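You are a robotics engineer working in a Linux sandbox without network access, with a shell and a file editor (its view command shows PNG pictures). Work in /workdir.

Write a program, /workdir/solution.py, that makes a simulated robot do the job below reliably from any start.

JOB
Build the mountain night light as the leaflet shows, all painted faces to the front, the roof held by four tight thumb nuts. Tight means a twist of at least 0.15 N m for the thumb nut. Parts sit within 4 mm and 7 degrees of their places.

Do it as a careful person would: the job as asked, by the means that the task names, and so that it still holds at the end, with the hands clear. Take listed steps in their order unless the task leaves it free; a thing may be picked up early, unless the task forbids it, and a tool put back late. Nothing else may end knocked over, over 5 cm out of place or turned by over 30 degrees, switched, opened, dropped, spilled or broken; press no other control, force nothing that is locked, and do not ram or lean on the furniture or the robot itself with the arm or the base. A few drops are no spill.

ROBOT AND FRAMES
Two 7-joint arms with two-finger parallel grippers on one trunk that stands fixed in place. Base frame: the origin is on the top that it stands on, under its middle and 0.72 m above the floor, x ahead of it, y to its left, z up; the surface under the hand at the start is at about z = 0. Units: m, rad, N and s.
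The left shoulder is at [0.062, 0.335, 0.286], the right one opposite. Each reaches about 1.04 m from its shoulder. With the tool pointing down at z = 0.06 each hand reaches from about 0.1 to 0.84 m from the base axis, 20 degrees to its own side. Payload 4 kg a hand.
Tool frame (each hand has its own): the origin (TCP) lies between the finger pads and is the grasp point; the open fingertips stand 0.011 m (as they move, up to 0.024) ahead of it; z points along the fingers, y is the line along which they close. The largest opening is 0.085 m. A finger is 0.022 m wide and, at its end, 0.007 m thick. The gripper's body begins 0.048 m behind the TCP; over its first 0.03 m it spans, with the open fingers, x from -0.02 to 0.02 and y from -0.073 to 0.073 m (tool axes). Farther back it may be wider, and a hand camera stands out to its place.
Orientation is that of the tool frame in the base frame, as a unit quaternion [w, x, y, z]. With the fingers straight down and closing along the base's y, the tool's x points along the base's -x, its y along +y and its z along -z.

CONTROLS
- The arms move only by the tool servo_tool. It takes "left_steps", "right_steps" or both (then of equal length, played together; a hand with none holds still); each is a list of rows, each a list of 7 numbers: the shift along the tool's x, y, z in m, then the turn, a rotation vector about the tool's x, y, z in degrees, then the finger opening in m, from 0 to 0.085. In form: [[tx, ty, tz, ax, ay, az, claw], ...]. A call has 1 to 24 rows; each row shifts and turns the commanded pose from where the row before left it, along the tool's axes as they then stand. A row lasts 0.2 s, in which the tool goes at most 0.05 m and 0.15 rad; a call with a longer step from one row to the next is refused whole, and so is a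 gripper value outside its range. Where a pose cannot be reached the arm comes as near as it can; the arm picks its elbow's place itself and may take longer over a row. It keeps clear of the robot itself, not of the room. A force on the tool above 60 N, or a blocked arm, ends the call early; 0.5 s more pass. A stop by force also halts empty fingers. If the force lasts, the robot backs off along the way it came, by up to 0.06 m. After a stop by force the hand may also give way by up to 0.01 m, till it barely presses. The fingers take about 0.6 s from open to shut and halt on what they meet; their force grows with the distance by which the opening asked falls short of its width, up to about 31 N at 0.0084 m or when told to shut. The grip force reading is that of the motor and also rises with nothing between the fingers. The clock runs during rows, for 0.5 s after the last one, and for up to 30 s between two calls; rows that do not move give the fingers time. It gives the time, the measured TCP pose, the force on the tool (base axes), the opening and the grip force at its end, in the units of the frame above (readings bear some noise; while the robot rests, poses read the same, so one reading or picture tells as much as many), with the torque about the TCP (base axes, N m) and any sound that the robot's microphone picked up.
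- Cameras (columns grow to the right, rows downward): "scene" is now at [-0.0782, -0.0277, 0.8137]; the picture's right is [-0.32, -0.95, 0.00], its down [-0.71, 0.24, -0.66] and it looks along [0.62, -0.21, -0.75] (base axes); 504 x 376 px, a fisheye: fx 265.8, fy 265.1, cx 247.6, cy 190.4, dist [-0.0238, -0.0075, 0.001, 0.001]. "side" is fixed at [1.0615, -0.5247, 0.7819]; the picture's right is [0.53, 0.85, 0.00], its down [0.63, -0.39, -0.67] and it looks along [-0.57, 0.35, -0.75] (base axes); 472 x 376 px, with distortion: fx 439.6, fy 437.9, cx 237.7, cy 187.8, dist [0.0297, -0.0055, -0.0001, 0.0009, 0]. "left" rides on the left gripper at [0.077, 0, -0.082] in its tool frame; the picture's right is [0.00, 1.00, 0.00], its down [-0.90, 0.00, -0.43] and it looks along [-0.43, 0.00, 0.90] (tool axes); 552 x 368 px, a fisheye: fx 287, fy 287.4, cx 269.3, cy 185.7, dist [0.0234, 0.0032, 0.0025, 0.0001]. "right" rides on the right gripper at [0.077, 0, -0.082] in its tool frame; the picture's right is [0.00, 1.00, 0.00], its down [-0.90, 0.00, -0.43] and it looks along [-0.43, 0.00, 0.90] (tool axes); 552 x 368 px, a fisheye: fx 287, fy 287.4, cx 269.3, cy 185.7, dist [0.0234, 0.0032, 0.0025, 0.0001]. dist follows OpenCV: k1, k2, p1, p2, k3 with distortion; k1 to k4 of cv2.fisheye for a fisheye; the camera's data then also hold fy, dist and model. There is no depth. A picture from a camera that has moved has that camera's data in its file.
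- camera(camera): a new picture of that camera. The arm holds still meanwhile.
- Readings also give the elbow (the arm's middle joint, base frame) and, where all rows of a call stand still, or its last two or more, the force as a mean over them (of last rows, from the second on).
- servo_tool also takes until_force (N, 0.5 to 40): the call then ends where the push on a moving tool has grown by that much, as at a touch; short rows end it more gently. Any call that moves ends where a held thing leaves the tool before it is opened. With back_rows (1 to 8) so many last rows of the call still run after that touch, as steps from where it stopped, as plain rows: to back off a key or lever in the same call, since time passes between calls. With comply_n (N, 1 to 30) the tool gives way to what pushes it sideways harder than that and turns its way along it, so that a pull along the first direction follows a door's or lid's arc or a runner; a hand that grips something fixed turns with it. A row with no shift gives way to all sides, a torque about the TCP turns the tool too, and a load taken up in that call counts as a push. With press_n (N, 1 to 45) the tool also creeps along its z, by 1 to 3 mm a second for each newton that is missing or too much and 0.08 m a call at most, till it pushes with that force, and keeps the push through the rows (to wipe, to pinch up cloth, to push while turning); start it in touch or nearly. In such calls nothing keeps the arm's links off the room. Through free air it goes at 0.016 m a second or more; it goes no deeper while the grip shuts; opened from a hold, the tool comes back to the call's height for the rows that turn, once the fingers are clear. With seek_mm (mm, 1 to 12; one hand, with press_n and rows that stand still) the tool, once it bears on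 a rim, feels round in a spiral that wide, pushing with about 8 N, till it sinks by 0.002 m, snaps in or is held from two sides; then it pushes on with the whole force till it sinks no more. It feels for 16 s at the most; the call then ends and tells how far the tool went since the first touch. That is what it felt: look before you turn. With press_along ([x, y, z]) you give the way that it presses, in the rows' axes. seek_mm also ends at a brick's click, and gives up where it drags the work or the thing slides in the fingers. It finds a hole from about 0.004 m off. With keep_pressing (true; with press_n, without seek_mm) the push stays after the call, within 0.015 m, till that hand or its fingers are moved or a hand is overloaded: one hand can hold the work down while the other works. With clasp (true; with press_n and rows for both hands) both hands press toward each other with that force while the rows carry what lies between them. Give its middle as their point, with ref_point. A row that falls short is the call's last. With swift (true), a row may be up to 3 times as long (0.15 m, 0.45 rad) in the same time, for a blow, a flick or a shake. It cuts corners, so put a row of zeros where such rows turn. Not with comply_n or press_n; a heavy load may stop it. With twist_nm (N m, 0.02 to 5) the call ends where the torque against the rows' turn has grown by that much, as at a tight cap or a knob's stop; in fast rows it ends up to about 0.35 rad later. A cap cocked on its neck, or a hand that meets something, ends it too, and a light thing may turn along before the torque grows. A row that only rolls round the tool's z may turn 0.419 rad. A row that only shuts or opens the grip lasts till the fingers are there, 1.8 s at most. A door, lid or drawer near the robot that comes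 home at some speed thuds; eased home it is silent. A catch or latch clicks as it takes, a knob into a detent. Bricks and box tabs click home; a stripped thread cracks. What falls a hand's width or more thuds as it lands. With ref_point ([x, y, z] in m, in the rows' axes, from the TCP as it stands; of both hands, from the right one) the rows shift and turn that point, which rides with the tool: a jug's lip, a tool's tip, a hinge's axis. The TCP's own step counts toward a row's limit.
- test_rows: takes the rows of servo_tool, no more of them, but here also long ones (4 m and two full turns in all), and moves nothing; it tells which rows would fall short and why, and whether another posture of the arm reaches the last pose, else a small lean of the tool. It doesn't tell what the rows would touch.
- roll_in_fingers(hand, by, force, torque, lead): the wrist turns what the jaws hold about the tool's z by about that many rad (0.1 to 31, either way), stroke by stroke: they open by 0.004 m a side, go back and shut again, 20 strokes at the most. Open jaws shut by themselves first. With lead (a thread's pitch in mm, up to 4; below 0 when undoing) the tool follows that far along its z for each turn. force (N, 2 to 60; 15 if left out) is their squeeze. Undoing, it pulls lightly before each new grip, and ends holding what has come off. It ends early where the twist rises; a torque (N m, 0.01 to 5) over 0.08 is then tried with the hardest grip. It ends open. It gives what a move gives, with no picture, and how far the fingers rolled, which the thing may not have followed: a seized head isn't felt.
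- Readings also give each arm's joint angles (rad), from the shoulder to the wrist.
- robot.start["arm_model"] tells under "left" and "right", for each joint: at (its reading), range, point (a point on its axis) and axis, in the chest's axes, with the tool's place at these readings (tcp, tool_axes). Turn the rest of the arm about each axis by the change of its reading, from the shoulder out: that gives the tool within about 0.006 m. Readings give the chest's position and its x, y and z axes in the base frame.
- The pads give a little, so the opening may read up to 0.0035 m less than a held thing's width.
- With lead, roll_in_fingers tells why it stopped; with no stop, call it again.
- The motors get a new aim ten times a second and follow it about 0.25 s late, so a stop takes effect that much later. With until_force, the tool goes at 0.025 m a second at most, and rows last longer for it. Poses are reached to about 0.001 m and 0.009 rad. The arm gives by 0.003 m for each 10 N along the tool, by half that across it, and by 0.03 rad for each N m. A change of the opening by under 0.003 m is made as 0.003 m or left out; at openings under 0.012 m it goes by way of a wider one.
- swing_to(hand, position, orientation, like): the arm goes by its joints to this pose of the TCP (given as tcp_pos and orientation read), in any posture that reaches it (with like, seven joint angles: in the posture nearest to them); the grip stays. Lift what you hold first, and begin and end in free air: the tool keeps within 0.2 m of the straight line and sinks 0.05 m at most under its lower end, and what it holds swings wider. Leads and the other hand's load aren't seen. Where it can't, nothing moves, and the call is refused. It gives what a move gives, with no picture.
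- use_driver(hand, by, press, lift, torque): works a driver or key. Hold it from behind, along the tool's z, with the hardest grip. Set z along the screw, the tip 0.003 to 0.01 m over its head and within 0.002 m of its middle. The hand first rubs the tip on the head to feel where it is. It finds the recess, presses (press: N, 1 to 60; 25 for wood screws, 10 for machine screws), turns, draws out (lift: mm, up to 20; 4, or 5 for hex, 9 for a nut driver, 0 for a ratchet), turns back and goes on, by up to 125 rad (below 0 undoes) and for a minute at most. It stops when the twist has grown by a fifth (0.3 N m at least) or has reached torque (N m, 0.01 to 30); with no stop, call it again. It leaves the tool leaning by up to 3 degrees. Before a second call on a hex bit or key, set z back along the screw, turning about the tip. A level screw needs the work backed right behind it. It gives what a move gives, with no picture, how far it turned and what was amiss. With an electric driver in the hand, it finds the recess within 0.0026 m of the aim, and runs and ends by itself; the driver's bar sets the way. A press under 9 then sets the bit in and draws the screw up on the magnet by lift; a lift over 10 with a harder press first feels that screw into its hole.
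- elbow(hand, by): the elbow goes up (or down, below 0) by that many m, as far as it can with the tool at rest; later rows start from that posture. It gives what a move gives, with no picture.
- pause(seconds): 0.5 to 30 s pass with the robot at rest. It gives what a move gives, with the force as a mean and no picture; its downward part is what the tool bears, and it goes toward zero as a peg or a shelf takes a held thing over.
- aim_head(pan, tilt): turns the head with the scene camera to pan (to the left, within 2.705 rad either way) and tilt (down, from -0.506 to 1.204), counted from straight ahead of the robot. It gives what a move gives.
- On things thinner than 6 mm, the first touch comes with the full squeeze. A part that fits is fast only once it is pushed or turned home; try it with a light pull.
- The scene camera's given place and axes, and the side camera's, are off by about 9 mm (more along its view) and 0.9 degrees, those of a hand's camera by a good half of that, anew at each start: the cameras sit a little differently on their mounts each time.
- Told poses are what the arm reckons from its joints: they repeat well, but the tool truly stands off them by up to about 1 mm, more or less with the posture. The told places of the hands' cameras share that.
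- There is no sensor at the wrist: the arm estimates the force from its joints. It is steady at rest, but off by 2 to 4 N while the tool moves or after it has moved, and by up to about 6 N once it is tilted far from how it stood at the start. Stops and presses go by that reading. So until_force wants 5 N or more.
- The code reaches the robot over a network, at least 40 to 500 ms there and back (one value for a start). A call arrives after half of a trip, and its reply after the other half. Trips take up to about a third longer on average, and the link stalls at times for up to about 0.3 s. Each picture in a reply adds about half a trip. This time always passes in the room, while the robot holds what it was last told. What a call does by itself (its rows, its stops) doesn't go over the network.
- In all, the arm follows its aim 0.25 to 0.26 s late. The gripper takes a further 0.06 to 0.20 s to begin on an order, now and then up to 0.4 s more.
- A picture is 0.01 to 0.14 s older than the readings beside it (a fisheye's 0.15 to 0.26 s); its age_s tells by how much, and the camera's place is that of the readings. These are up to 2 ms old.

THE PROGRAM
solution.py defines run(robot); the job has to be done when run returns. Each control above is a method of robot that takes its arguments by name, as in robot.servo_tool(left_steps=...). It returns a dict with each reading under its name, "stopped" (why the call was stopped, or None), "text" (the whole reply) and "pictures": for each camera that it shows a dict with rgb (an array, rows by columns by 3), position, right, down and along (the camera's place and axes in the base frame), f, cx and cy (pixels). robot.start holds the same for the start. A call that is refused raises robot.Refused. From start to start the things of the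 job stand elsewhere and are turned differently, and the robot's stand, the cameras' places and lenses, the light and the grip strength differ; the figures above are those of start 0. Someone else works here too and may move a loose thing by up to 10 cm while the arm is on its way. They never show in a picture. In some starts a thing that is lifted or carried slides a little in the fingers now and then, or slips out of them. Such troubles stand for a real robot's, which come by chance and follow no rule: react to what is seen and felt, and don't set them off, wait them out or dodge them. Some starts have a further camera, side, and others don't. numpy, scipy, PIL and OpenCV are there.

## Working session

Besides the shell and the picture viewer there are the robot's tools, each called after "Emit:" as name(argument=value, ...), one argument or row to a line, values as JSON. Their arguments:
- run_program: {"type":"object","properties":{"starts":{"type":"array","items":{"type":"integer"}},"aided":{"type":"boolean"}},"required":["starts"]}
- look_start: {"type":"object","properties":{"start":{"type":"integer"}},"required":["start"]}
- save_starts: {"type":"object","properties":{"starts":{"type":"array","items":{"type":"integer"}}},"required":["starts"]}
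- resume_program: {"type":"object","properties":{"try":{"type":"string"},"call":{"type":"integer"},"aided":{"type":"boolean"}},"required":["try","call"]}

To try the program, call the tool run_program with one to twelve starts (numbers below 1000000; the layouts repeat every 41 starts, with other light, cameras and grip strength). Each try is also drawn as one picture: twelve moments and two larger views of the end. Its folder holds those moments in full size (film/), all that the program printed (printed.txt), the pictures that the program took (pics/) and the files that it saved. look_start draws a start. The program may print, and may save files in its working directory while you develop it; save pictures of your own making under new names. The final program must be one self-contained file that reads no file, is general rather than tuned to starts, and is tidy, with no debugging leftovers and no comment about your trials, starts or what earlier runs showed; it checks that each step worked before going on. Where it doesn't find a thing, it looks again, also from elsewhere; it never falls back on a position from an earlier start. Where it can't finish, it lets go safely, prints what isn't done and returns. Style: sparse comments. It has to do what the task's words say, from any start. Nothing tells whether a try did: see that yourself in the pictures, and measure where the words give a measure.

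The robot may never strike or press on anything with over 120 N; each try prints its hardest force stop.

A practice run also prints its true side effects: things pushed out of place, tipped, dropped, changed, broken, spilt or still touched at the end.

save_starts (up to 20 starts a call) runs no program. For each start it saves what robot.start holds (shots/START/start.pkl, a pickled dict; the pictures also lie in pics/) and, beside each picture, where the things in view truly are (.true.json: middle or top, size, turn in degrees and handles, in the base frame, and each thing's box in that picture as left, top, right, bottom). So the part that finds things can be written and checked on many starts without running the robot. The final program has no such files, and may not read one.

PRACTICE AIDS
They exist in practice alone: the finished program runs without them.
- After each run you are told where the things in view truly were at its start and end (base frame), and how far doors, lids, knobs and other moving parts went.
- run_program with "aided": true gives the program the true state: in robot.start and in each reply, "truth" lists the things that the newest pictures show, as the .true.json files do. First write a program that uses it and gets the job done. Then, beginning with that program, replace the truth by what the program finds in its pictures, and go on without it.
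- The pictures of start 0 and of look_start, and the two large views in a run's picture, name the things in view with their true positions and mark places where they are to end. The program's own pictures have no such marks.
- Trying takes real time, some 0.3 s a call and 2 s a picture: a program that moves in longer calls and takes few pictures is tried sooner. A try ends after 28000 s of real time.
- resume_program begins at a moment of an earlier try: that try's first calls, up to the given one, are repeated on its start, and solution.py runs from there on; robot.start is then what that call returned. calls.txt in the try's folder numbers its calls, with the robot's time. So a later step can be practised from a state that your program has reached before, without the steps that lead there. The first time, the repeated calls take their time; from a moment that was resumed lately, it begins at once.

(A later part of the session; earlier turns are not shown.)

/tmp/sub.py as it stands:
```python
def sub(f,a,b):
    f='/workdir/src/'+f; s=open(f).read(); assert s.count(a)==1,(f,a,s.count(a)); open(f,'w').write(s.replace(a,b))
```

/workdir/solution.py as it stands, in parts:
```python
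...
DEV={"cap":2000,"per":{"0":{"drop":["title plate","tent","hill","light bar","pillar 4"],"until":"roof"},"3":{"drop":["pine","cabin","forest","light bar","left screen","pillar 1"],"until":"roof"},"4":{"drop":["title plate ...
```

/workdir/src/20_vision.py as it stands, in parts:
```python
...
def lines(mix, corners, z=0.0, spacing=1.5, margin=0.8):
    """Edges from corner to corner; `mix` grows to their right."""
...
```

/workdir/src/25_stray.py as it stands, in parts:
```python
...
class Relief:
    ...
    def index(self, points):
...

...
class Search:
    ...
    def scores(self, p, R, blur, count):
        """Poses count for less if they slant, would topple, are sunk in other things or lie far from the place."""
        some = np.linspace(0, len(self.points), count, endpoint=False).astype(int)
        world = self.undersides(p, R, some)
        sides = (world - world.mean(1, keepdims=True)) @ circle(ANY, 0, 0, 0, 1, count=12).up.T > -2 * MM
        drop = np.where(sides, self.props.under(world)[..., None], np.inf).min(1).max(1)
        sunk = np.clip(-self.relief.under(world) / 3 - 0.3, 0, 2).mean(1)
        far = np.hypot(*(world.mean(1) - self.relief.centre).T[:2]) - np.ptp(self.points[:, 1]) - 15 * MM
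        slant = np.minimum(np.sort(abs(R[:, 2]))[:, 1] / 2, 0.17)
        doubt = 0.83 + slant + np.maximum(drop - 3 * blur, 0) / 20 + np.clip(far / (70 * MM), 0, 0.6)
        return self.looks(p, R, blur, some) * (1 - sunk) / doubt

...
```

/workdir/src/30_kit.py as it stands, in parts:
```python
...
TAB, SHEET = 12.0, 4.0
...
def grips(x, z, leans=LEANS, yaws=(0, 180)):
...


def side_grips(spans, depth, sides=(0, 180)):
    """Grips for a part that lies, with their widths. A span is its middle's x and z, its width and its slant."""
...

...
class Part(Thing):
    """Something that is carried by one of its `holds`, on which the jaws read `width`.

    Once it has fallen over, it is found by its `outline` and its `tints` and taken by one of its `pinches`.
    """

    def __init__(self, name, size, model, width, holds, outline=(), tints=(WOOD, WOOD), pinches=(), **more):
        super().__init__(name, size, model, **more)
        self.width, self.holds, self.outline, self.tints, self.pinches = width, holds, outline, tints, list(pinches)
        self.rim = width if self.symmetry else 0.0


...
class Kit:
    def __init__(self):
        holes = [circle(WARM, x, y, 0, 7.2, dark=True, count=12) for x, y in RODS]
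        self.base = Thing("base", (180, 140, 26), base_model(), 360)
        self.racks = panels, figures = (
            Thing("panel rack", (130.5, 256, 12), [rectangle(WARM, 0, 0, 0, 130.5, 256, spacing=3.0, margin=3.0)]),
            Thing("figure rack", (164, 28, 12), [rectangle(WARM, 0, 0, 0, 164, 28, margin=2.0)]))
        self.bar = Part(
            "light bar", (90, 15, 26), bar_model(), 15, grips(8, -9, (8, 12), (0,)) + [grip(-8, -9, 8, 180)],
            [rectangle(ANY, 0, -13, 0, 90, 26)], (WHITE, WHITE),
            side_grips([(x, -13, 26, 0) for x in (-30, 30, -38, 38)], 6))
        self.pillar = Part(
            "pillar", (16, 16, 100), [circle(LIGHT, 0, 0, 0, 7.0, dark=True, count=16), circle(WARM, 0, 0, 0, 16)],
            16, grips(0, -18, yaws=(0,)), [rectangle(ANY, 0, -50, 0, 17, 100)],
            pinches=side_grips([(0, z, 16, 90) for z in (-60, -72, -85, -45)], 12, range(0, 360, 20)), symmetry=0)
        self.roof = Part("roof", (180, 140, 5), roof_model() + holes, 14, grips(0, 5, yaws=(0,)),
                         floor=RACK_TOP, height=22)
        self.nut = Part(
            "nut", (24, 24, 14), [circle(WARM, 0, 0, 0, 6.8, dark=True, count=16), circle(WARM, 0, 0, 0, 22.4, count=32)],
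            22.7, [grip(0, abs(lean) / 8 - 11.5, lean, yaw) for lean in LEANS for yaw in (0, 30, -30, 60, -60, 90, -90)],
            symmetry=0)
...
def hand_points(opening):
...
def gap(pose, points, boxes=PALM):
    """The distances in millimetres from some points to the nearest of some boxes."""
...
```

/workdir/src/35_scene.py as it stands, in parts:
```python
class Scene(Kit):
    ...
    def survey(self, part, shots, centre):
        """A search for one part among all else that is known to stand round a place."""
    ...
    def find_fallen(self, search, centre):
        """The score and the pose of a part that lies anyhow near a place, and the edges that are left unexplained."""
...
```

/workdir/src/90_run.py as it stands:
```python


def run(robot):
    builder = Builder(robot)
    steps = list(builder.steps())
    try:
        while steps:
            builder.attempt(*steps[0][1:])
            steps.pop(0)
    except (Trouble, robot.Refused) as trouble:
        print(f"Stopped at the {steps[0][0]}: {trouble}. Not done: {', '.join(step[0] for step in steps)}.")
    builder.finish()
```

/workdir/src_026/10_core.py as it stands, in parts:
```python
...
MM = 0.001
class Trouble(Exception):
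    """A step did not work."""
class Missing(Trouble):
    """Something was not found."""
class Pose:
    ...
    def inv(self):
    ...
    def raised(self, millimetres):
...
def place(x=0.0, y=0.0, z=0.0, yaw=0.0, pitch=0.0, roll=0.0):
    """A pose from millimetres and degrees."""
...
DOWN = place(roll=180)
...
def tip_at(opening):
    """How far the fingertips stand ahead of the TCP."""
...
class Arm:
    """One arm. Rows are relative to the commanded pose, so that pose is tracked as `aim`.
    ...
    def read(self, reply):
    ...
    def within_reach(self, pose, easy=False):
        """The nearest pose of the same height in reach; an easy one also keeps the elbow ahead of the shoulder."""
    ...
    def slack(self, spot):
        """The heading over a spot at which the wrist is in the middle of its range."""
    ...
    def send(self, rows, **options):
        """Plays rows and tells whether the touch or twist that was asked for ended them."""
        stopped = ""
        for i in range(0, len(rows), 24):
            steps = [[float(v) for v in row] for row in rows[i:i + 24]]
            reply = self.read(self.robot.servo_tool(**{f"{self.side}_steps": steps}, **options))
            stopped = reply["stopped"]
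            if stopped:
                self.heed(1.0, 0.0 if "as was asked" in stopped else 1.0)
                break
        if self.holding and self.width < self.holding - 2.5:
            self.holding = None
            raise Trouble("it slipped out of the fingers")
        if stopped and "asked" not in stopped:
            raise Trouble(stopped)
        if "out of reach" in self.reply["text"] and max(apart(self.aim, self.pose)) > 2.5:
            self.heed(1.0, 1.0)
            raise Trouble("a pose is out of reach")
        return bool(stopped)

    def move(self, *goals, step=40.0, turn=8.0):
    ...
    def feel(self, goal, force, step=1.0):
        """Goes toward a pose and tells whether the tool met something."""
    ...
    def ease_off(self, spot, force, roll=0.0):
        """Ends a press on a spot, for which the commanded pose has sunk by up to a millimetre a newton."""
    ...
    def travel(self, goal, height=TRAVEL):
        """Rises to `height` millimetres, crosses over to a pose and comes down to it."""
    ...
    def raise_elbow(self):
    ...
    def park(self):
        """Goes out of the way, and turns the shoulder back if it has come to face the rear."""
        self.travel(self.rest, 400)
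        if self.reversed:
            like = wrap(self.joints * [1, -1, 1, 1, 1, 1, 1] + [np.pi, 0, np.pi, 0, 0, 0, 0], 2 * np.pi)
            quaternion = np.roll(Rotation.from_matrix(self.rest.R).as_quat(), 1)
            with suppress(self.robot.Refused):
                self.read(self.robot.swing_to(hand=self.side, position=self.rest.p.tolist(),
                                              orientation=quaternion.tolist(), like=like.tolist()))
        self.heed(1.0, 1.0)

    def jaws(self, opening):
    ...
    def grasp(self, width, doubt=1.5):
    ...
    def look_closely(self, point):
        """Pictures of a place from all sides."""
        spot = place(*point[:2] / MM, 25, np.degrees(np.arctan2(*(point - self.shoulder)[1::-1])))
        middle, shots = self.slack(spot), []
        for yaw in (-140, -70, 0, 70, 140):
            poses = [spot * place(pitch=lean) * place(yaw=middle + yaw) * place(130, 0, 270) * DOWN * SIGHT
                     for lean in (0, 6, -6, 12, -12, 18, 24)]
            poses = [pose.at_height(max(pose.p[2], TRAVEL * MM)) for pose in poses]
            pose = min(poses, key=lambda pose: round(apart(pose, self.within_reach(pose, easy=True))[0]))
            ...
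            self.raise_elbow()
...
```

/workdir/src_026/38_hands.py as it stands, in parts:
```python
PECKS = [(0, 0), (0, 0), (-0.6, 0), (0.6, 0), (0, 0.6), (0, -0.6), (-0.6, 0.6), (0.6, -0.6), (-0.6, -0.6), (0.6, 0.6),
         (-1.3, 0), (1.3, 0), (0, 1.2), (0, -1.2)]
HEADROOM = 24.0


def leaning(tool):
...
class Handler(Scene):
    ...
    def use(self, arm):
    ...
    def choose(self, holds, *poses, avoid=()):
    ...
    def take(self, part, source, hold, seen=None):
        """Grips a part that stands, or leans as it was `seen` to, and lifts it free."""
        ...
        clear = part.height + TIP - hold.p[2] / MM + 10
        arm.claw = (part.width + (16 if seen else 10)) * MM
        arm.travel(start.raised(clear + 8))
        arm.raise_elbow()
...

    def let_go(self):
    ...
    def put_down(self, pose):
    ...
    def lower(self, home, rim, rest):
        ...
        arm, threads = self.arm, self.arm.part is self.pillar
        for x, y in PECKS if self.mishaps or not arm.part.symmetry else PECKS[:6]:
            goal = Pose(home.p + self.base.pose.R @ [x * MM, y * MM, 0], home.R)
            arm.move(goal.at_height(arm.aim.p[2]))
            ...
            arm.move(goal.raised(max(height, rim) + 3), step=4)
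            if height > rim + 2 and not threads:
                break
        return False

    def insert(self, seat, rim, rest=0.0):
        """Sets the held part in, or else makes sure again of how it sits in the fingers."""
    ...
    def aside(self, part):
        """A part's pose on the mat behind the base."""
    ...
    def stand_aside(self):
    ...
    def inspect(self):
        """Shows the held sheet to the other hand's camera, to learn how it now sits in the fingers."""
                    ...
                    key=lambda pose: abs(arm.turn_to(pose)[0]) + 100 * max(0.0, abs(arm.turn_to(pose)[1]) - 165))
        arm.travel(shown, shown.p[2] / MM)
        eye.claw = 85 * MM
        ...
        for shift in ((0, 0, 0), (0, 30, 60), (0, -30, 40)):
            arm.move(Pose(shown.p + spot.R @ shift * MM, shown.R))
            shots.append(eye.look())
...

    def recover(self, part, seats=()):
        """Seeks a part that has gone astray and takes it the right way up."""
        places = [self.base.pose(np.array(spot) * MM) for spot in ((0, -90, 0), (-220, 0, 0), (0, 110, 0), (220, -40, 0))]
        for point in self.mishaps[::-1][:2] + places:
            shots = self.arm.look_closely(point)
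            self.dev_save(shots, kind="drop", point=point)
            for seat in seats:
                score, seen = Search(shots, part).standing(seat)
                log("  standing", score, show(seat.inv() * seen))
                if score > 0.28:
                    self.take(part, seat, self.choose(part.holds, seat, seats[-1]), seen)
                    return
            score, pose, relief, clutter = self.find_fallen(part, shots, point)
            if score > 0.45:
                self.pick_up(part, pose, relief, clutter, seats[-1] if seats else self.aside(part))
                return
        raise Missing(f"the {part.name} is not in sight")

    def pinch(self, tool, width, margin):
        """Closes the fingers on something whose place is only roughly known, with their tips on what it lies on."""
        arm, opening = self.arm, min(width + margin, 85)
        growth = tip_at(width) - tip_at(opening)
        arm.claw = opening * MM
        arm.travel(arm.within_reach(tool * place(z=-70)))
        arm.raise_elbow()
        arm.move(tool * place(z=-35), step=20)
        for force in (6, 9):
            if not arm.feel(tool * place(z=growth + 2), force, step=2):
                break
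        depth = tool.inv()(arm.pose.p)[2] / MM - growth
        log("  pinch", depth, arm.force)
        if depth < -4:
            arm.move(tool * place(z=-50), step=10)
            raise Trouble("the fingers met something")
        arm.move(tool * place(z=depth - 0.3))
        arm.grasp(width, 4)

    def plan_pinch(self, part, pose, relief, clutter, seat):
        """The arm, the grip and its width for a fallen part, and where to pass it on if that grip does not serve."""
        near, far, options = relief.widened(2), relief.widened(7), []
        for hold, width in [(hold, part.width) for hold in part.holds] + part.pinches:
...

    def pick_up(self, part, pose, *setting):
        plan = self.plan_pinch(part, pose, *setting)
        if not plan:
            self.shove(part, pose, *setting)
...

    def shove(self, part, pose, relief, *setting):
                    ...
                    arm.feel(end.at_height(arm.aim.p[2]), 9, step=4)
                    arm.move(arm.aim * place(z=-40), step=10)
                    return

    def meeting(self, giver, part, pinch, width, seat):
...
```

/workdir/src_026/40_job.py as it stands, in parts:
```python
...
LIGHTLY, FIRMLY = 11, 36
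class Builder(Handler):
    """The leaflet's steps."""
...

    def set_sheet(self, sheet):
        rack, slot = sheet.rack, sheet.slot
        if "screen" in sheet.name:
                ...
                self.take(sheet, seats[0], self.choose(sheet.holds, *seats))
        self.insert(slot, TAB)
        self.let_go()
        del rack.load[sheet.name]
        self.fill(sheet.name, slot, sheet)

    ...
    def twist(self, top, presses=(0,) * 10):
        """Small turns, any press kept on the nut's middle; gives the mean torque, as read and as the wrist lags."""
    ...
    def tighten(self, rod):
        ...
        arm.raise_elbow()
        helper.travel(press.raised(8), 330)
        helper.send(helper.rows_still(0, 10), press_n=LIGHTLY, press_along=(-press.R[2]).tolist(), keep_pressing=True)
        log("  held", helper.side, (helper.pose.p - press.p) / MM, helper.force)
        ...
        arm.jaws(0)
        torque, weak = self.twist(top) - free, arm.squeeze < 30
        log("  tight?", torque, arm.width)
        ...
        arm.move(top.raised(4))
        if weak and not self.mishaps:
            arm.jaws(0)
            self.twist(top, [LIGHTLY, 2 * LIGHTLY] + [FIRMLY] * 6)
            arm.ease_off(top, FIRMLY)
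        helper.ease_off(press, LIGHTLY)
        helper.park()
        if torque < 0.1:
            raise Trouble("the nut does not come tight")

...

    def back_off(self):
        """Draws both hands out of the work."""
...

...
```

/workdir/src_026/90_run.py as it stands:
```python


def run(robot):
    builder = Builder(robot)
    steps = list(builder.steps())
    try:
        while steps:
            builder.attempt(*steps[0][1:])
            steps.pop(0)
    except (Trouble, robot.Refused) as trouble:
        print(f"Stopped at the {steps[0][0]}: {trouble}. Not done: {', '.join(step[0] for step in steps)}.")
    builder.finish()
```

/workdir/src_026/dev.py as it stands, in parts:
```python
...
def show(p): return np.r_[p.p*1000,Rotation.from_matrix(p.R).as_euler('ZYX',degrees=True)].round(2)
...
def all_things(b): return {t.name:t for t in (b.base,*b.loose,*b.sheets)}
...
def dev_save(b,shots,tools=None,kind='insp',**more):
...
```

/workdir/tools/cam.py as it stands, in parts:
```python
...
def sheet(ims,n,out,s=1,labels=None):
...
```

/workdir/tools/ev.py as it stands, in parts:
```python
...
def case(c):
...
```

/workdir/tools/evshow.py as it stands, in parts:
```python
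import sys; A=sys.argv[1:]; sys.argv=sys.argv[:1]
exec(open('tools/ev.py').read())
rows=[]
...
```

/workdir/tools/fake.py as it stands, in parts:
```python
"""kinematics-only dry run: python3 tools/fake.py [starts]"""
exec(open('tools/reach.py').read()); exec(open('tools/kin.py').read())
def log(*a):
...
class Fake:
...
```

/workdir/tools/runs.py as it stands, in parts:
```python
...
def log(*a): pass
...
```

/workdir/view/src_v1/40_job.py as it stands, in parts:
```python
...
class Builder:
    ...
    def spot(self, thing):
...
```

```bash
cd /workdir && python3 - <<'E'
exec(open('/tmp/sub.py').read())
f='10_core.py'
sub(f,'''            self.holding = None
            raise Trouble("it slipped''','''            self.holding = None
            self.part.trail.append(self.pose.p)
            raise Trouble("it slipped''')
sub(f,'''        self.travel(self.rest, 400)
''','''        self.travel(self.rest, 400 if self.holding else 330)
''')
sub(f,'''        middle, shots = self.slack(spot), []
''','''        middle, shots, self.claw = self.slack(spot), [], 85 * MM
''')
f='30_kit.py'
sub(f,'''    Once it has fallen over, it is found by its `outline` and its `tints` and taken by one of its `pinches`.
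''','''    Once it has fallen, it is sought along its `trail` by its `outline` and `tints`, and taken by one of its `pinches`.
''')
sub(f,'''        self.rim = width if self.symmetry else 0.0
''','''        self.rim, self.trail = width if self.symmetry else 0.0, []
''')
sub(f,'''            side_grips([(x, -13, 26, 0) for x in (-30, 30, -38, 38)], 6))
''','''            side_grips([(x, -13, 26, 0) for x in (-30, 30, -38, 38)], 6)
            + [(place(z=-26) * DOWN * hold, 15) for x in (-28, 28) for hold in grips(x, -11, (30, -30, 10, -10))])
''')
f='38_hands.py'
sub(f,'''        arm.claw = (part.width + (16 if seen else 10)) * MM
''','''        part.trail.append(source.p)
        arm.claw = (part.width + (16 if seen else 10)) * MM
''')
sub(f,'''        for x, y in PECKS if self.mishaps or not arm.part.symmetry else PECKS[:6]:
''','''        for count, (x, y) in enumerate(PECKS if self.mishaps or not arm.part.symmetry else PECKS[:6]):
''')
sub(f,'''            if height > rim + 2 and not threads:
                break
''','''            if height > rim + 2 and not threads or count and height < rim - 3 and arm.part in self.sheets:
                break
''')
s=open('src/38_hands.py').read()
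a=s.index('    def recover('); b=s.index('    def plan_pinch(')
s=s[:a]+'''    def recover(self, part, seats=()):
        """Seeks a part that has gone astray and takes it the right way up."""
        places = [self.base.pose(np.array(spot) * MM) for spot in ((0, -90, 0), (-220, 0, 0), (0, 110, 0), (220, -40, 0))]
        searched, finds = [], []
        for point in part.trail[::-1] + places:
            if any(np.hypot(*(point - other)[:2]) < 70 * MM for other in searched):
                continue
            searched.append(point)
            search = self.survey(part, self.arm.look_closely(point), point)
            self.dev_save(search.shots, kind="drop", point=point)
            score, pose, clutter = self.find_fallen(search, point)
            for seat in seats:
                standing, seen = search.standing(seat)
                log("  standing", standing, show(seat.inv() * seen))
                if standing > max(0.85 * score, 0.24):
                    return self.take(part, seat, self.choose(part.holds, seat, seats[-1]), seen)
            finds.append((score, pose, search.relief, clutter))
            if score > (FAINT if len(searched) == 1 and len(self.mishaps) % 4 else PLAIN):
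                break
        score, *find = max(finds, key=lambda find: find[0])
        if score < FAINT:
            raise Missing(f"the {part.name} is not in sight")
        self.pick_up(part, *find, seats[-1] if seats else self.aside(part))

    def pinch(self, tool, width, margin):
        """Closes the fingers on something whose place is only roughly known, with their tips on what it lies on."""
        arm, opening = self.arm, min(width + margin, 85)
        growth = tip_at(width) - tip_at(opening)
        arm.claw = opening * MM
        arm.travel(arm.within_reach(tool * place(z=-70)))
        arm.raise_elbow()
        try:
            arm.move(tool * place(z=-35), step=20)
            for force in (6, 9):
                if not arm.feel(tool * place(z=growth + 2), force, step=2):
                    break
            depth = tool.inv()(arm.pose.p)[2] / MM - growth
            log("  pinch", depth, arm.force)
            if depth < -4:
                raise Trouble("the fingers met something")
            arm.move(tool * place(z=depth - 0.3))
            arm.grasp(width, 4)
        except Trouble:
            arm.move(arm.within_reach(arm.aim * place(z=-70)), step=10)
            raise

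'''+s[b:]
open('src/38_hands.py','w').write(s)
sub(f,'''HEADROOM = 24.0
''','''HEADROOM = 24.0
FAINT, PLAIN = 0.27, 0.55
''')
sub(f,'''        plan = self.plan_pinch(part, pose, *setting)
''','''        part.trail.append(pose(np.mean(part.box, 0) * MM))
        plan = self.plan_pinch(part, pose, *setting)
''')
sub(f,'''                    arm.move(arm.aim * place(z=-40), step=10)
                    return
''','''                    part.trail.append(body.mean(0) + arm.pose.p - start.p)
                    return arm.move(arm.aim * place(z=-40), step=10)
''')
f='40_job.py'
sub(f,'''        self.insert(slot, TAB)
        self.let_go()
''','''        short = self.shortfall(slot)
        self.insert(slot, TAB, short)
        self.let_go()
        if short:
            seat = self.base.pose * slot
            self.take(sheet, seat, self.choose(sheet.holds, seat))
            self.inspect()
            return self.set_sheet(sheet)
''')
sub(f,'''    def set_sheet(self, sheet):
''','''    def shortfall(self, slot):
        """How far over its seat a sheet that is gripped too low has to be let go."""
        tools = [(slot * self.arm.hold).raised(lift) for lift in range(8)]
        return sum(tool(hand_points(SHEET))[:, 2].min() < 0 or gap(tool, self.posts).min() < 0.5 for tool in tools)

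    def set_sheet(self, sheet):
''')
sub(f,'''        helper.travel(press.raised(8), 330)
''','''        away = helper.within_reach(press * place(z=-120))
        helper.travel(away, 330)
        helper.move(press.raised(8))
''')
sub(f,'''        if weak and not self.mishaps:
            arm.jaws(0)
            self.twist(top, [LIGHTLY, 2 * LIGHTLY] + [FIRMLY] * 6)
            arm.ease_off(top, FIRMLY)
        helper.ease_off(press, LIGHTLY)
        helper.park()
        if torque < 0.1:
''','''        for opening in DEV.get("open", [0]) if weak and not self.mishaps else ():
            arm.move(top.raised(4))
            arm.jaws(opening)
            self.twist(top, [LIGHTLY, 2 * LIGHTLY] + [FIRMLY] * 6)
            log("  opening", opening, arm.width)
            arm.ease_off(top, FIRMLY)
        helper.ease_off(press, LIGHTLY)
        helper.move(away)
        helper.park()
        if torque < 0.05:
''')
s=open('src/40_job.py').read()
a=s.index('    def back_off(')
s=s[:a]+'''    def clear_idle(self):
        """Parks the idle arm, after the other if that is in its way."""
        try:
            self.idle.park()
        except Trouble:
            self.arm.park()
            self.idle.park()

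    def back_off(self):
        """Draws both hands out of the work."""
        with suppress(Trouble):
            if not self.arm.holding and self.arm.width > self.arm.claw / MM + 2:
                self.arm.jaws(self.arm.width + 8)
            self.clear_idle()
        with suppress(Trouble):
            if self.awkward and self.arm.holding:
                self.put_down(self.source)
            self.awkward = False
            self.arm.move(self.arm.within_reach(self.arm.aim.raised(30)), step=10)
        self.arm.raise_elbow()

    def attempt(self, step, *details):
        """Does a step, and goes at it again after a mishap."""
        self.mishaps = []
        while True:
            try:
                if not self.arm.holding:
                    if self.arm.reversed:
                        self.arm.park()
                    self.use(self.worker)
                return step(*details)
            except Trouble as trouble:
                log("TROUBLE", trouble)
                self.mishaps.append(str(trouble))
                self.back_off()
                if len(self.mishaps) > (2 if isinstance(trouble, Missing) else 7):
                    raise

    def finish(self):
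        """Puts down what is still held and takes both hands clear."""
        with suppress(Trouble):
            if self.arm.holding:
                self.put_down(self.source)
        for clear in (self.clear_idle, self.arm.park):
            with suppress(Trouble):
                clear()
'''
open('src/40_job.py','w').write(s)
E
sleep 100; cat /tmp/evall.txt; head -5 tools/reach.py tools/runs.py
```

```text
==> tools/reach.py <==
exec(open('tools/vt.py').read())
import json,os
class FakeRobot: pass
def arms(n):
    r=FakeRobot(); r.start=pickle.load(open(f'shots/{n}/start.pkl','rb')); return Arm(r,'right'),Arm(r,'left')

==> tools/runs.py <==
exec(open('tools/vt.py').read())
import json
def shot_of(run,n,side,mount,opening):
    j=json.load(open(f'runs/{run}/pics/{n:03d}_{side}.json')); j['rgb']=cv2.imread(f'runs/{run}/pics/{n:03d}_{side}.png')[...,::-1]
    told=Pose(j['position'],Rotation.from_matrix(np.array([j['right'],j['down'],j['along']]).T).as_matrix())
```

```bash
cd /workdir && sleep 60; cat /tmp/evall.txt; cat > tools/build.sh <<'E'
#!/bin/bash
# usage: build.sh final | build.sh '{"run":"007_start0","from":"hill","until":"sky"}'
cd /workdir
if [ "$1" = final ]; then cat src/[1-4]*.py src/90_run.py | grep -vE '^\s*(log\(|self\.dev_)' > solution.py
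else cat src/[1-4]*.py src/dev.py > solution.py; echo "DEV=${1:-{\}}" >> solution.py; fi
python3 -m py_compile solution.py && wc -l solution.py
E
cat tools/vt.py; ls runs | sed 's/.*start//' | sort -n | uniq | tr '\n' ' '; ls shots | sort -n | tr '\n' ' '
```

```text
0/91    title pl 0.40 st 0.18 err   1 tilt 0/0 yaw 0 far 10/11
0/990   tent     0.33 st 0.37 err   8 tilt 2/0 yaw 2 far 3/5
0/1101  hill     0.65 st 0.27 err   2 tilt 2/0 yaw -1 far 18/18
3/110   pine     0.49 st 0.18 err   1 tilt 1/0 yaw -2 far 2/2
3/506   cabin    0.41 st 0.20 err   1 tilt 2/0 yaw -0 far 2/3
3/658   forest   0.53 st 0.31 err   1 tilt 2/0 yaw 1 far 20/21
4/363   pine     0.66 st 0.27 err   1 tilt 1/2 yaw -2 far 1/2
11/131  tent     0.37 st 0.24 err   2 tilt 1/0 yaw 9 far 2/3
19/157  cabin    0.52 st 0.23 err   1 tilt 1/1 yaw -1 far 4/3
7/388   cabin    0.52 st 0.20 err   1 tilt 2/0 yaw -1 far 3/4
10/245  forest   0.62 st 0.33 err   1 tilt 1/0 yaw -0 far 21/20
19/268  mountain 0.40 st 0.04 err   1 tilt 90/90 yaw -0 far 54/54
7/519   mountain 0.52 st 0.08 err   2 tilt 88/87 yaw -0 far 57/57
4/1333  mountain 0.40 st 0.07 err   1 tilt 90/90 yaw -0 far 58/57
7/89    title pl 0.35 st 0.10 err  14 tilt 165/90 yaw -180 far 23/21
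11/223  forest   0.71 st 0.17 err   2 tilt 40/40 yaw 1 far 26/25
4/91    title pl 0.31 st 0.09 err   1 tilt 99/112 yaw 178 far 43/43
7/788   light ba 0.49 st 0.00 err  12 tilt 162/180 yaw -1 far 40/46
19/574  left scr 0.61 st 0.10 err   1 tilt 89/87 yaw -1 far 46/45
10/115  pine     0.64 st 0.04 err   0 tilt 108/111 yaw -7 far 47/47
11/784  pillar   0.32 st 0.00 err 103 tilt 89/0 yaw -52 far 77/168
60/679  pillar   0.76 st 0.00 err   1 tilt 91/90 yaw 180 far 51/50
o10/86  tent     0.33 st 0.09 err   2 tilt 123/119 yaw -0 far 30/32
o3/87   pine     0.49 st 0.05 err   2 tilt 94/107 yaw 28 far 53/54
o0/86   cabin    0.84 st 0.06 err   0 tilt 104/105 yaw -1 far 35/35
o11/181 light ba 0.72 st 0.00 err   1 tilt 90/90 yaw -180 far 24/25
o3/181  light ba 0.48 st 0.00 err   5 tilt 90/117 yaw -180 far 37/37
o3/233  left scr 0.71 st 0.08 err   1 tilt 102/103 yaw -180 far 121/122
o3/328  pillar   0.78 st 0.00 err   1 tilt 90/90 yaw -0 far 52/53
3/194   pine     0.37 st 0.08 err 336 tilt 89/0 yaw -95 far 92/289
3/173   pine     0.31 st 0.11 err 193 tilt 97/0 yaw 137 far 56/249
7/152   title pl 0.26 st 0.03 err 286 tilt 167/90 yaw -180 far 54/319
import sys,pickle,time,glob; sys.path.insert(0,'tools')
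import cam
from cam import sheet,save,grid
import numpy as np
np.set_printoptions(suppress=True,precision=2,linewidth=170)
for f in sorted(glob.glob('src/[1-4]*.py')): exec(compile(open(f).read(),f,'exec'))
def show(p): return np.r_[p.p*1000,Rotation.from_matrix(p.R).as_euler('ZYX',degrees=True)].round(2)
def draw(shot,model=None,pose=None,fit=None,s=2,blockers=(),box=None):
    im=cv2.resize(shot.rgb.astype(np.uint8),None,fx=s,fy=s,interpolation=cv2.INTER_CUBIC)
    def dot(uv,c):
        for u in uv:
            u=(u+.5)*s-.5
            if abs(u).max()<1e4: cv2.circle(im,(int(round(u[0]*16)),int(round(u[1]*16))),10,c,-1,cv2.LINE_AA,4)
    if model is not None:
        for e in model:
            w=pose(e.points); ok=shot.sees(w,blockers); dot(shot.project(w[ok]),(0,255,0)); dot(shot.project(w[~ok]),(0,0,255))
    if fit is not None:
        for m in fit.matches:
            if m.shot is shot: dot(m.uv,(255,0,0))
    if box: im=im[box[1]*s:box[3]*s,box[0]*s:box[2]*s]
    return im
def flat(shot,pose,xr,yr,res=0.3,step=10):
    X,Y=np.meshgrid(np.arange(xr[0],xr[1],res),np.arange(yr[1],yr[0],-res))
    uv=shot.project(pose(np.dstack([X,Y,0*X])*MM)).astype(np.float32)
    im=cv2.remap(shot.rgb.astype(np.uint8),uv[...,0],uv[...,1],cv2.INTER_CUBIC)
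    return grid(im,np.array(xr)*MM,np.array(yr)*MM,res*MM,step*MM) if step else im
0 1 2 3 4 5 6 7 8 9 10 11 12 13 14 15 19 27 37 39 43 60 0 1 2 3 4 5 6 7 8 9 10 11 12 13 14 15 16 17 18 19 20 21 22 23 25 26 27 28 29 31 32 33 34 35 36 37 38 39 
```

```bash
cd /workdir && python3 tools/evshow.py 7/89 7/788 3/194
```

```text
(no output)
```

View /tmp/ev.png

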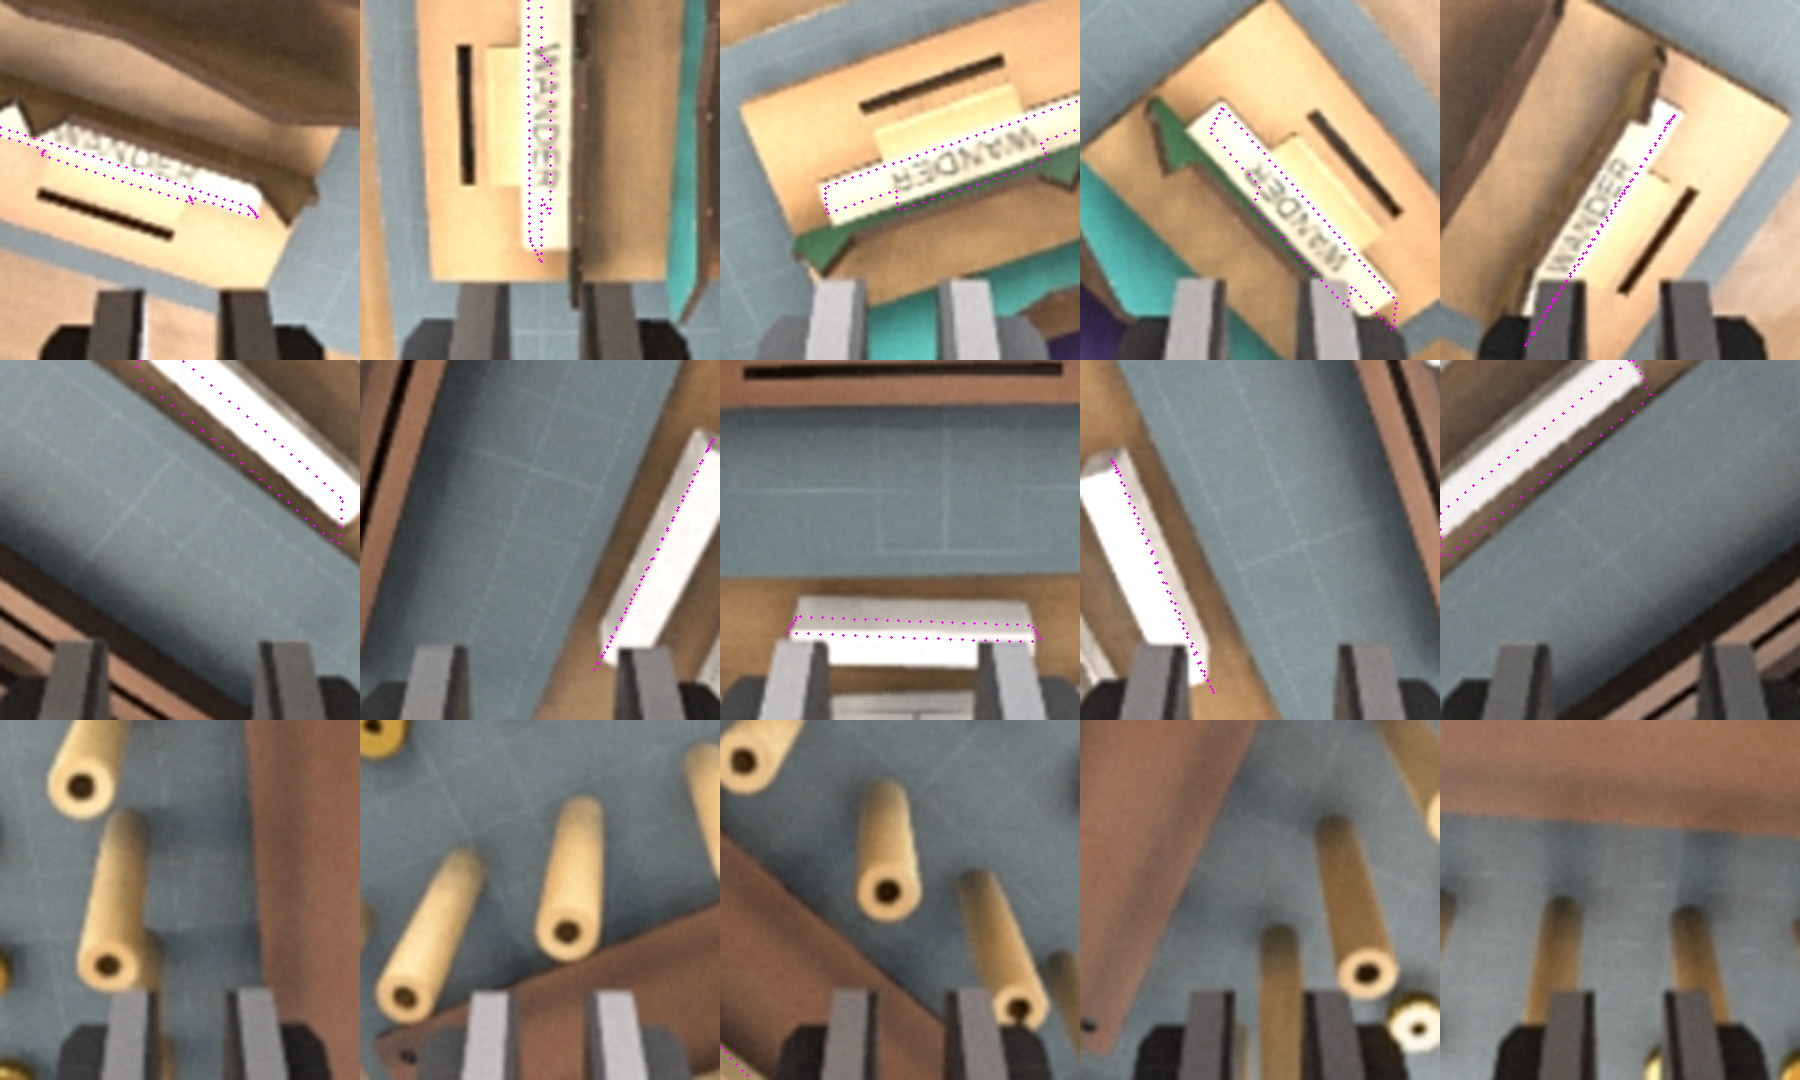

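```bash
cd /workdir && python3 - <<'E'
exec(open('/tmp/sub.py').read())
f='25_stray.py'
sub(f,'[:, 1] / 2, 0.17)','[:, 1] / 4, 0.07)')
sub(f,'doubt = 0.83 + slant','doubt = 0.93 + slant')
E
cat > tools/rec.py <<'E'
"""offline recovery on saved drops with the kinematic fake: python3 tools/rec.py 0/91 o0/86 ..."""
import sys; ARGS=sys.argv[1:]; sys.argv=sys.argv[:1]
exec(open('tools/ev.py').read()); RealFit=Fit
src=open('tools/fake.py').read(); r=open('tools/reach.py').read(); exec(r[r.index('import json'):]); exec(src[src.index("exec(open('tools/kin"):])
DEV={}; Builder.back_off=_back
def log(*a):
    if a[0].strip() in('TROUBLE','fallen','pick up','shove'): print('  ',*[round(float(v),2) if isinstance(v,(float,np.floating)) else v.round() if isinstance(v,np.ndarray) else v for v in a],end=';')
for c in ARGS:
    d,old,shots,part=case(c); r=Fake(int(c.lstrip('o').split('/')[0])%41)
    candidates=lambda *a,**k:[(1,r.B)]; calibrate=lambda *a:(Pose(),r.B,0); b=Builder(r); b.attempt(b.prepare); r.notes={}; r.step='rec'; t0=r.t
    T=all_things(b)
    for k,t in all_things(old).items():
        if t.pose or t.spots or t.load: T[k].pose,T[k].spots,T[k].load=t.pose,t.spots,{q:(s,T[o.name]) for q,(s,o) in t.load.items()}
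    part=T[part.name]; b.mishaps=['x']; part.trail=[d['point']]; seen=[]; part.spots=[]; part.pose=None
    def lc(arm,point):
        if seen: raise Trouble('looks elsewhere')
        seen.append(1); return shots
    Arm.look_closely=lc; print(c,part.name,end=' '); t=time.time()
    try:
        if part in b.sheets: b.set_sheet(part)
        else: b.recover(part); b.stand_aside()
    except Trouble as e: print('   TROUBLE',e,end=';')
    print('  ',b.arm.side,round(r.t-t0),'s',round(time.time()-t),'cpu',{k:len(v) for k,v in r.notes.items() if k=='SHORT'},flush=True)
E
export OMP_NUM_THREADS=1 OPENBLAS_NUM_THREADS=1
python3 tools/rec.py 0/91 0/990 0/1101 3/110 3/506 3/658 11/131 19/268 7/519 11/223 > /tmp/a.txt 2>&1 &
python3 tools/rec.py 4/91 7/788 19/574 10/115 60/679 o10/86 o3/87 o0/86 o11/181 o3/181 o3/233 > /tmp/b.txt 2>&1; wait; cat /tmp/a.txt /tmp/b.txt | tr -s ' '
```

```text
0/91 title plate fallen 0.36 [-242. -116. -3. -0. 0. -0.] 1694; pick up 44 43.74 right True [-29. -0. 29. 180. -22. 180.] 4.0 [ 245. -297. 60. -178. -22. -180.]; right 54 s 12 cpu {}
0/990 tent fallen 0.29 [ 2. -121. -6. 3. -2. 2.] 496; right 43 s 12 cpu {}
0/1101 hill fallen 0.58 [-246. -45. -0. -0. -1. 2.] 3072; pick up 58 28.86 right True [ 15. 0. 54. 0. 0. 180.] 4.0 [ 284. -234. 88. 2. -1. -178.]; right 49 s 11 cpu {}
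3/110 pine fallen 0.44 [ -53. -133. -1. -2. -1. -0.] 1027; pick up 32 1.74 left True [ 2. 0. 42. 0. 4. 180.] 4.0 [ 540. -130. 75. 38. 3. 180.]; left 46 s 10 cpu {}
3/506 cabin fallen 0.37 [ 62. -121. -3. -1. -0. -2.] 956; pick up 28 16.34 left True [ -3. 0. 40. 0. -8. 180.] 4.0 [616. -49. 71. 39. -8. 178.]; left 46 s 11 cpu {}
3/658 forest fallen 0.47 [-240. -86. -1. -0. -0. 2.] 1269; pick up 64 12.85 left True [-23. 0. 30. 0. -4. 180.] 4.0 [ 350. -232. 64. 40. -4. -178.]; left 48 s 11 cpu {}
11/131 tent fallen 0.33 [ -4. -121. -2. -9. -1. 6.] 2158; pick up 28 21.01 left True [ 2. -0. 38. 180. -4. 180.] 4.0 [ 539. -100. 70. -143. -3. 174.]; left 51 s 11 cpu {}
19/268 mountain fallen 0.36 [-241. -21. -13. 0. -0. 90.] 2048; pick up 26 64.38 left False [ 29. 15. 26. -16. 0. 90.] 74 [ 224. -230. 37. 2. 16. 180.]; shove right 20 210 90 0; TROUBLE the hand cannot get at it; right 16 s 12 cpu {}
7/519 mountain fallen 0.47 [-232. -31. -12. -5. -0. 88.] 1823; pick up 30 61.07 right False [ 29. 15. 26. 164. 0. -90.] 74 [ 409. -174. 38. -135. -16. -178.]; left 99 s 12 cpu {}
11/223 forest fallen 0.71 [-250. -75. -5. -2. 2. -39.] 1068; pick up 4 59.34 right False [ 38. -23. 2. -150. 0. 90.] 27.5 [ 418. -178. 43. -112. -20. 124.]; shove left 75 0 90 0; TROUBLE the hand cannot get at it; left 25 s 15 cpu {}
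4/91 title plate fallen 0.29 [-242. -161. -27. 178. -1. -103.] 1592; pick up 18 73.43 left False [ 25. -23. 2. -150. 0. 90.] 27.5 [ 212. -319. 30. -6. -29. -165.]; right 87 s 12 cpu {}
7/788 light bar fallen 0.48 [ -1. 164. -22. -2. -2. -160.] 3765; pick up 24 51.22 right False [ 32. 0. -39. -180. 10. 0.] 15 [ 394. 139. 49. -128. -7. 160.]; left 75 s 13 cpu {'SHORT': 2}
19/574 left screen fallen 0.54 [-241. 69. -11. 0. -0. 89.] 2671; pick up 58 34.19 left False [-40. 23. 32. 90. -90. 0.] 10.5 [ 167. -138. 46. -89. -1. -180.]; right 86 s 12 cpu {}
10/115 pine fallen 0.64 [ -87. -121. -11. 177. -68. -174.] 1146; pick up 20 53.63 left False [ 19. 0. -1. -180. 90. 0.] 4.0 [ 445. -289. 41. 9. -22. 178.]; right 84 s 11 cpu {}
60/679 pillar fallen 0.68 [-64. 165. -17. 70. -0. -90.] 5593; pick up 16 79.68 left False [ -0. -19. -85. 90. 90. 0.] 16 [ 465. -96. 36. -18. -0. -180.]; right 64 s 12 cpu {}
o10/86 tent fallen 0.33 [ 22. -128. 1. 179. 59. 177.] 1067; pick up 10 55.58 right False [-18. 0. -21. 180. -30. -0.] 4.0 [ 552. -288. 61. 6. -29. -178.]; TROUBLE a pose is out of reach; left 52 s 11 cpu {'SHORT': 1}
o3/87 pine fallen 0.47 [ -69. -166. -22. -61. -75. 167.] 1355; pick up 20 37.38 right False [ 19. 0. -1. -180. 90. 0.] 4.0 [ 553. -169. 30. 146. -14. -177.]; left 94 s 11 cpu {}
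o0/86 cabin fallen 0.82 [ 32. -105. -16. -49. -19. -104.] 1201; TROUBLE the hand cannot get at it; right 3 s 11 cpu {}
o11/181 light bar fallen 0.65 [ 1. 77. -19. -2. 1. 90.] 3949; pick up 6 58.27 right False [ 45. 22. -13. -16. 0. 90.] 26 [467. 133. 37. 43. 17. 180.]; shove left 75 0 90 -25; TROUBLE the hand cannot get at it; left 21 s 12 cpu {}
o3/181 light bar fallen 0.47 [ -0. 163. -27. -0. -0. -116.] 4156; pick up 68 55.21 left False [ 50. -22. -13. -150. 0. 90.] 26 [ 429. 159. 33. -154. -26. -151.]; right 64 s 11 cpu {}
o3/233 left screen fallen 0.67 [-293. 132. -11. -107. 1. 102.] 1832; pick up 76 35.51 right False [-40. 24. 38. 90. -74. 0.] 10.5 [ 131. -63. 39. -157. -4. 179.]; left 93 s 12 cpu {}
```

```bash
cd /workdir && export OMP_NUM_THREADS=1 OPENBLAS_NUM_THREADS=1; STEP=rec python3 tools/rec.py o10/86 7/788 2>&1 | tr -s ' ' | grep -B4 BAD; echo "DEV={}" >> tools/vt.py; (python3 tools/fake.py 0 2 3 14 16 17 > /tmp/a.txt 2>&1 &  python3 tools/fake.py 8 9 18 19 20 21 > /tmp/b.txt 2>&1; wait; cat /tmp/a.txt /tmp/b.txt)
```

```text
right 24 [ 380. -560. 400. -80. 0. -180.] [-54. 12. -24. 76. 5. 92. -49.] -7 
left 16 [ 525. -161. 224. 10. -4. -180.] [ 54. 57. 25. 32. -18. 91. -51.] -21 
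right 12 [ 546. -267. 301. -80. 40. 180.] [-31. 38. -32. 72. -20. 85. -73.] -22 
left 1 [ 525. -161. 224. 10. -4. -180.] [ 54. 57. 25. 32. -18. 91. -51.] -21 
left 2 [ 555. -155. 284. 10. -4. 180.] [ 55. 64. 84. 18. -73. 110. -45.] -79 BAD
--
right 10 [ 394. 140. 118. -128. -7. 160.] [ 28. 59. -41. 62. 14. 74. 173.] -36 
right 24 [425. 33. 313. 84. -3. 173.] [43. 24. -7. 76. 7. 74. 34.] -4 
right 11 [442. -29. 320. -1. -0. 180.] [ 45. 25. 11. 73. -5. 83. -35.] 5 
right 12 [442. -29. 385. -1. 35. -91.] [ -1. 29. 1. 118. -89. 90. 22.] 0 
left 20 [ 457. 101. 375. -179. -35. -91.] [-173. -36. -149. 113. -84. 114. -156.] -18 BAD
--
right 3 [442. -29. 385. -1. 35. -91.] [ -1. 29. 1. 118. -89. 90. 22.] 0 
right 4 [442. -49. 386. -1. 35. -91.] [ -3. 29. 2. 117. -87. 92. 22.] 0 
right 3 [ 441. -139. 386. -1. 35. -91.] [-13. 31. 6. 115. -77. 102. 22.] 3 
right 13 [ 380. -560. 400. -80. -0. -180.] [-14. 11. 28. 78. -5. 92. -38.] 8 
left 24 [403. 100. 215. 51. -8. 180.] [-140. -20. -175. 101. 7. 59. -90.] -3 BAD
0 3 right 1058 {'jump': (42, 'title plate'), 'swivel': (33, 'light bar'), 'j6': (108, 'tightening nut 1'), '-j6': (-19, 'tightening nut 2'), '-j2': (12, 'mountain'), 'flip': ('right', 'hill')}
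2 41 left 1034 {'jump': (17, 'tightening nut 2'), 'swivel': (66, 'survey'), 'j6': (100, 'pillar 4'), '-j6': (-5, 'tightening nut 4'), '-j2': (17, 'tightening nut 4'), 'flip': ('left', 'tightening nut 1')}
3 40 left 1030 {'jump': (17, 'pillar 2'), 'swivel': (65, 'survey'), 'j6': (104, 'tightening nut 1'), '-j6': (-8, 'tightening nut 2'), '-j2': (11, 'tightening nut 4'), 'flip': ('right', 'tightening nut 2')}
14 -1 right 1057 {'jump': (36, 'title plate'), 'swivel': (37, 'right screen'), 'j6': (109, 'tightening nut 1'), '-j6': (-20, 'tightening nut 4'), '-j2': (11, 'tightening nut 4'), 'flip': ('right', 'title plate')}
16 5 right 1072 {'jump': (19, 'pillar 4'), 'swivel': (38, 'light bar'), 'j6': (108, 'tightening nut 2'), '-j6': (-5, 'tightening nut 2'), '-j2': (17, 'tightening nut 2'), 'flip': ('left', 'survey')}
17 39 left 1032 {'jump': (16, 'nut 2'), 'swivel': (43, 'screwing down nut 4'), 'j6': (101, 'tightening nut 1'), '-j6': (-4, 'tightening nut 4'), '-j2': (19, 'tightening nut 4'), 'flip': ('left', 'tightening nut 1')}
8 50 left 1027 {'jump': (15, 'nut 2'), 'swivel': (68, 'survey'), 'j6': (104, 'tightening nut 1'), '-j6': (-9, 'tightening nut 3'), '-j2': (8, 'tightening nut 4'), 'flip': ('right', 'tightening nut 2')}
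9 6 right 1058 {'jump': (17, 'pillar 4'), 'swivel': (57, 'survey'), 'j6': (108, 'tightening nut 1'), '-j6': (-16, 'tightening nut 2'), '-j2': (12, 'mountain'), 'flip': ('right', 'forest')}
18 0 right 1059 {'jump': (23, 'tightening nut 4'), 'swivel': (36, 'light bar'), 'j6': (108, 'tightening nut 1'), '-j6': (-16, 'tightening nut 4'), '-j2': (14, 'tightening nut 4'), 'flip': ('right', 'title plate')}
19 2 right 1060 {'jump': (49, 'title plate'), 'swivel': (39, 'pillar 1'), 'j6': (110, 'tightening nut 1'), '-j6': (-15, 'tightening nut 2'), '-j2': (19, 'tightening nut 4'), 'flip': ('right', 'title plate'), 'unflip': ['tightening nut 4']}
20 -5 right 1059 {'jump': (20, 'pillar 4'), 'swivel': (40, 'survey'), 'j6': (108, 'tightening nut 1'), '-j6': (-21, 'forest'), '-j2': (9, 'mountain'), 'flip': ('right', 'forest')}
21 6 right 1075 {'jump': (36, 'title plate'), 'swivel': (39, 'title plate'), 'j6': (108, 'tightening nut 2'), '-j6': (-2, 'tightening nut 2'), '-j2': (23, 'tightening nut 2'), 'flip': ('right', 'forest')}
```

```bash
cd /workdir && python3 - <<'E'
exec(open('/tmp/sub.py').read())
sub('38_hands.py','arm.move(Pose(shown.p + spot.R @ shift * MM, shown.R))','arm.move(arm.within_reach(Pose(shown.p + spot.R @ shift * MM, shown.R)))')
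sub('38_hands.py','arm.travel(shown, shown.p[2] / MM)','arm.travel(arm.within_reach(shown), shown.p[2] / MM)')
sub('40_job.py','arm.squeeze < 30','arm.squeeze < 36')
E
rm -rf src_027; cp -r src src_027
bash tools/build.sh '{"cap":2300,"open":[0,8],"per":{"69":{"cap":1900,"until":"nut 1","drop":["title plate","tent","forest","mountain","light bar","left screen","pillar 2","roof"]},"70":{"cap":1900,"until":"nut 1","drop":["pine","cabin","hill","light bar","right screen","pillar 1","roof"]},"72":{"cap":1900,"until":"screwing down nut 1","drop":["pine","tent","cabin","forest","sky","pillar 4","nut 1"]}}}'
```

```text
1781 solution.py
```

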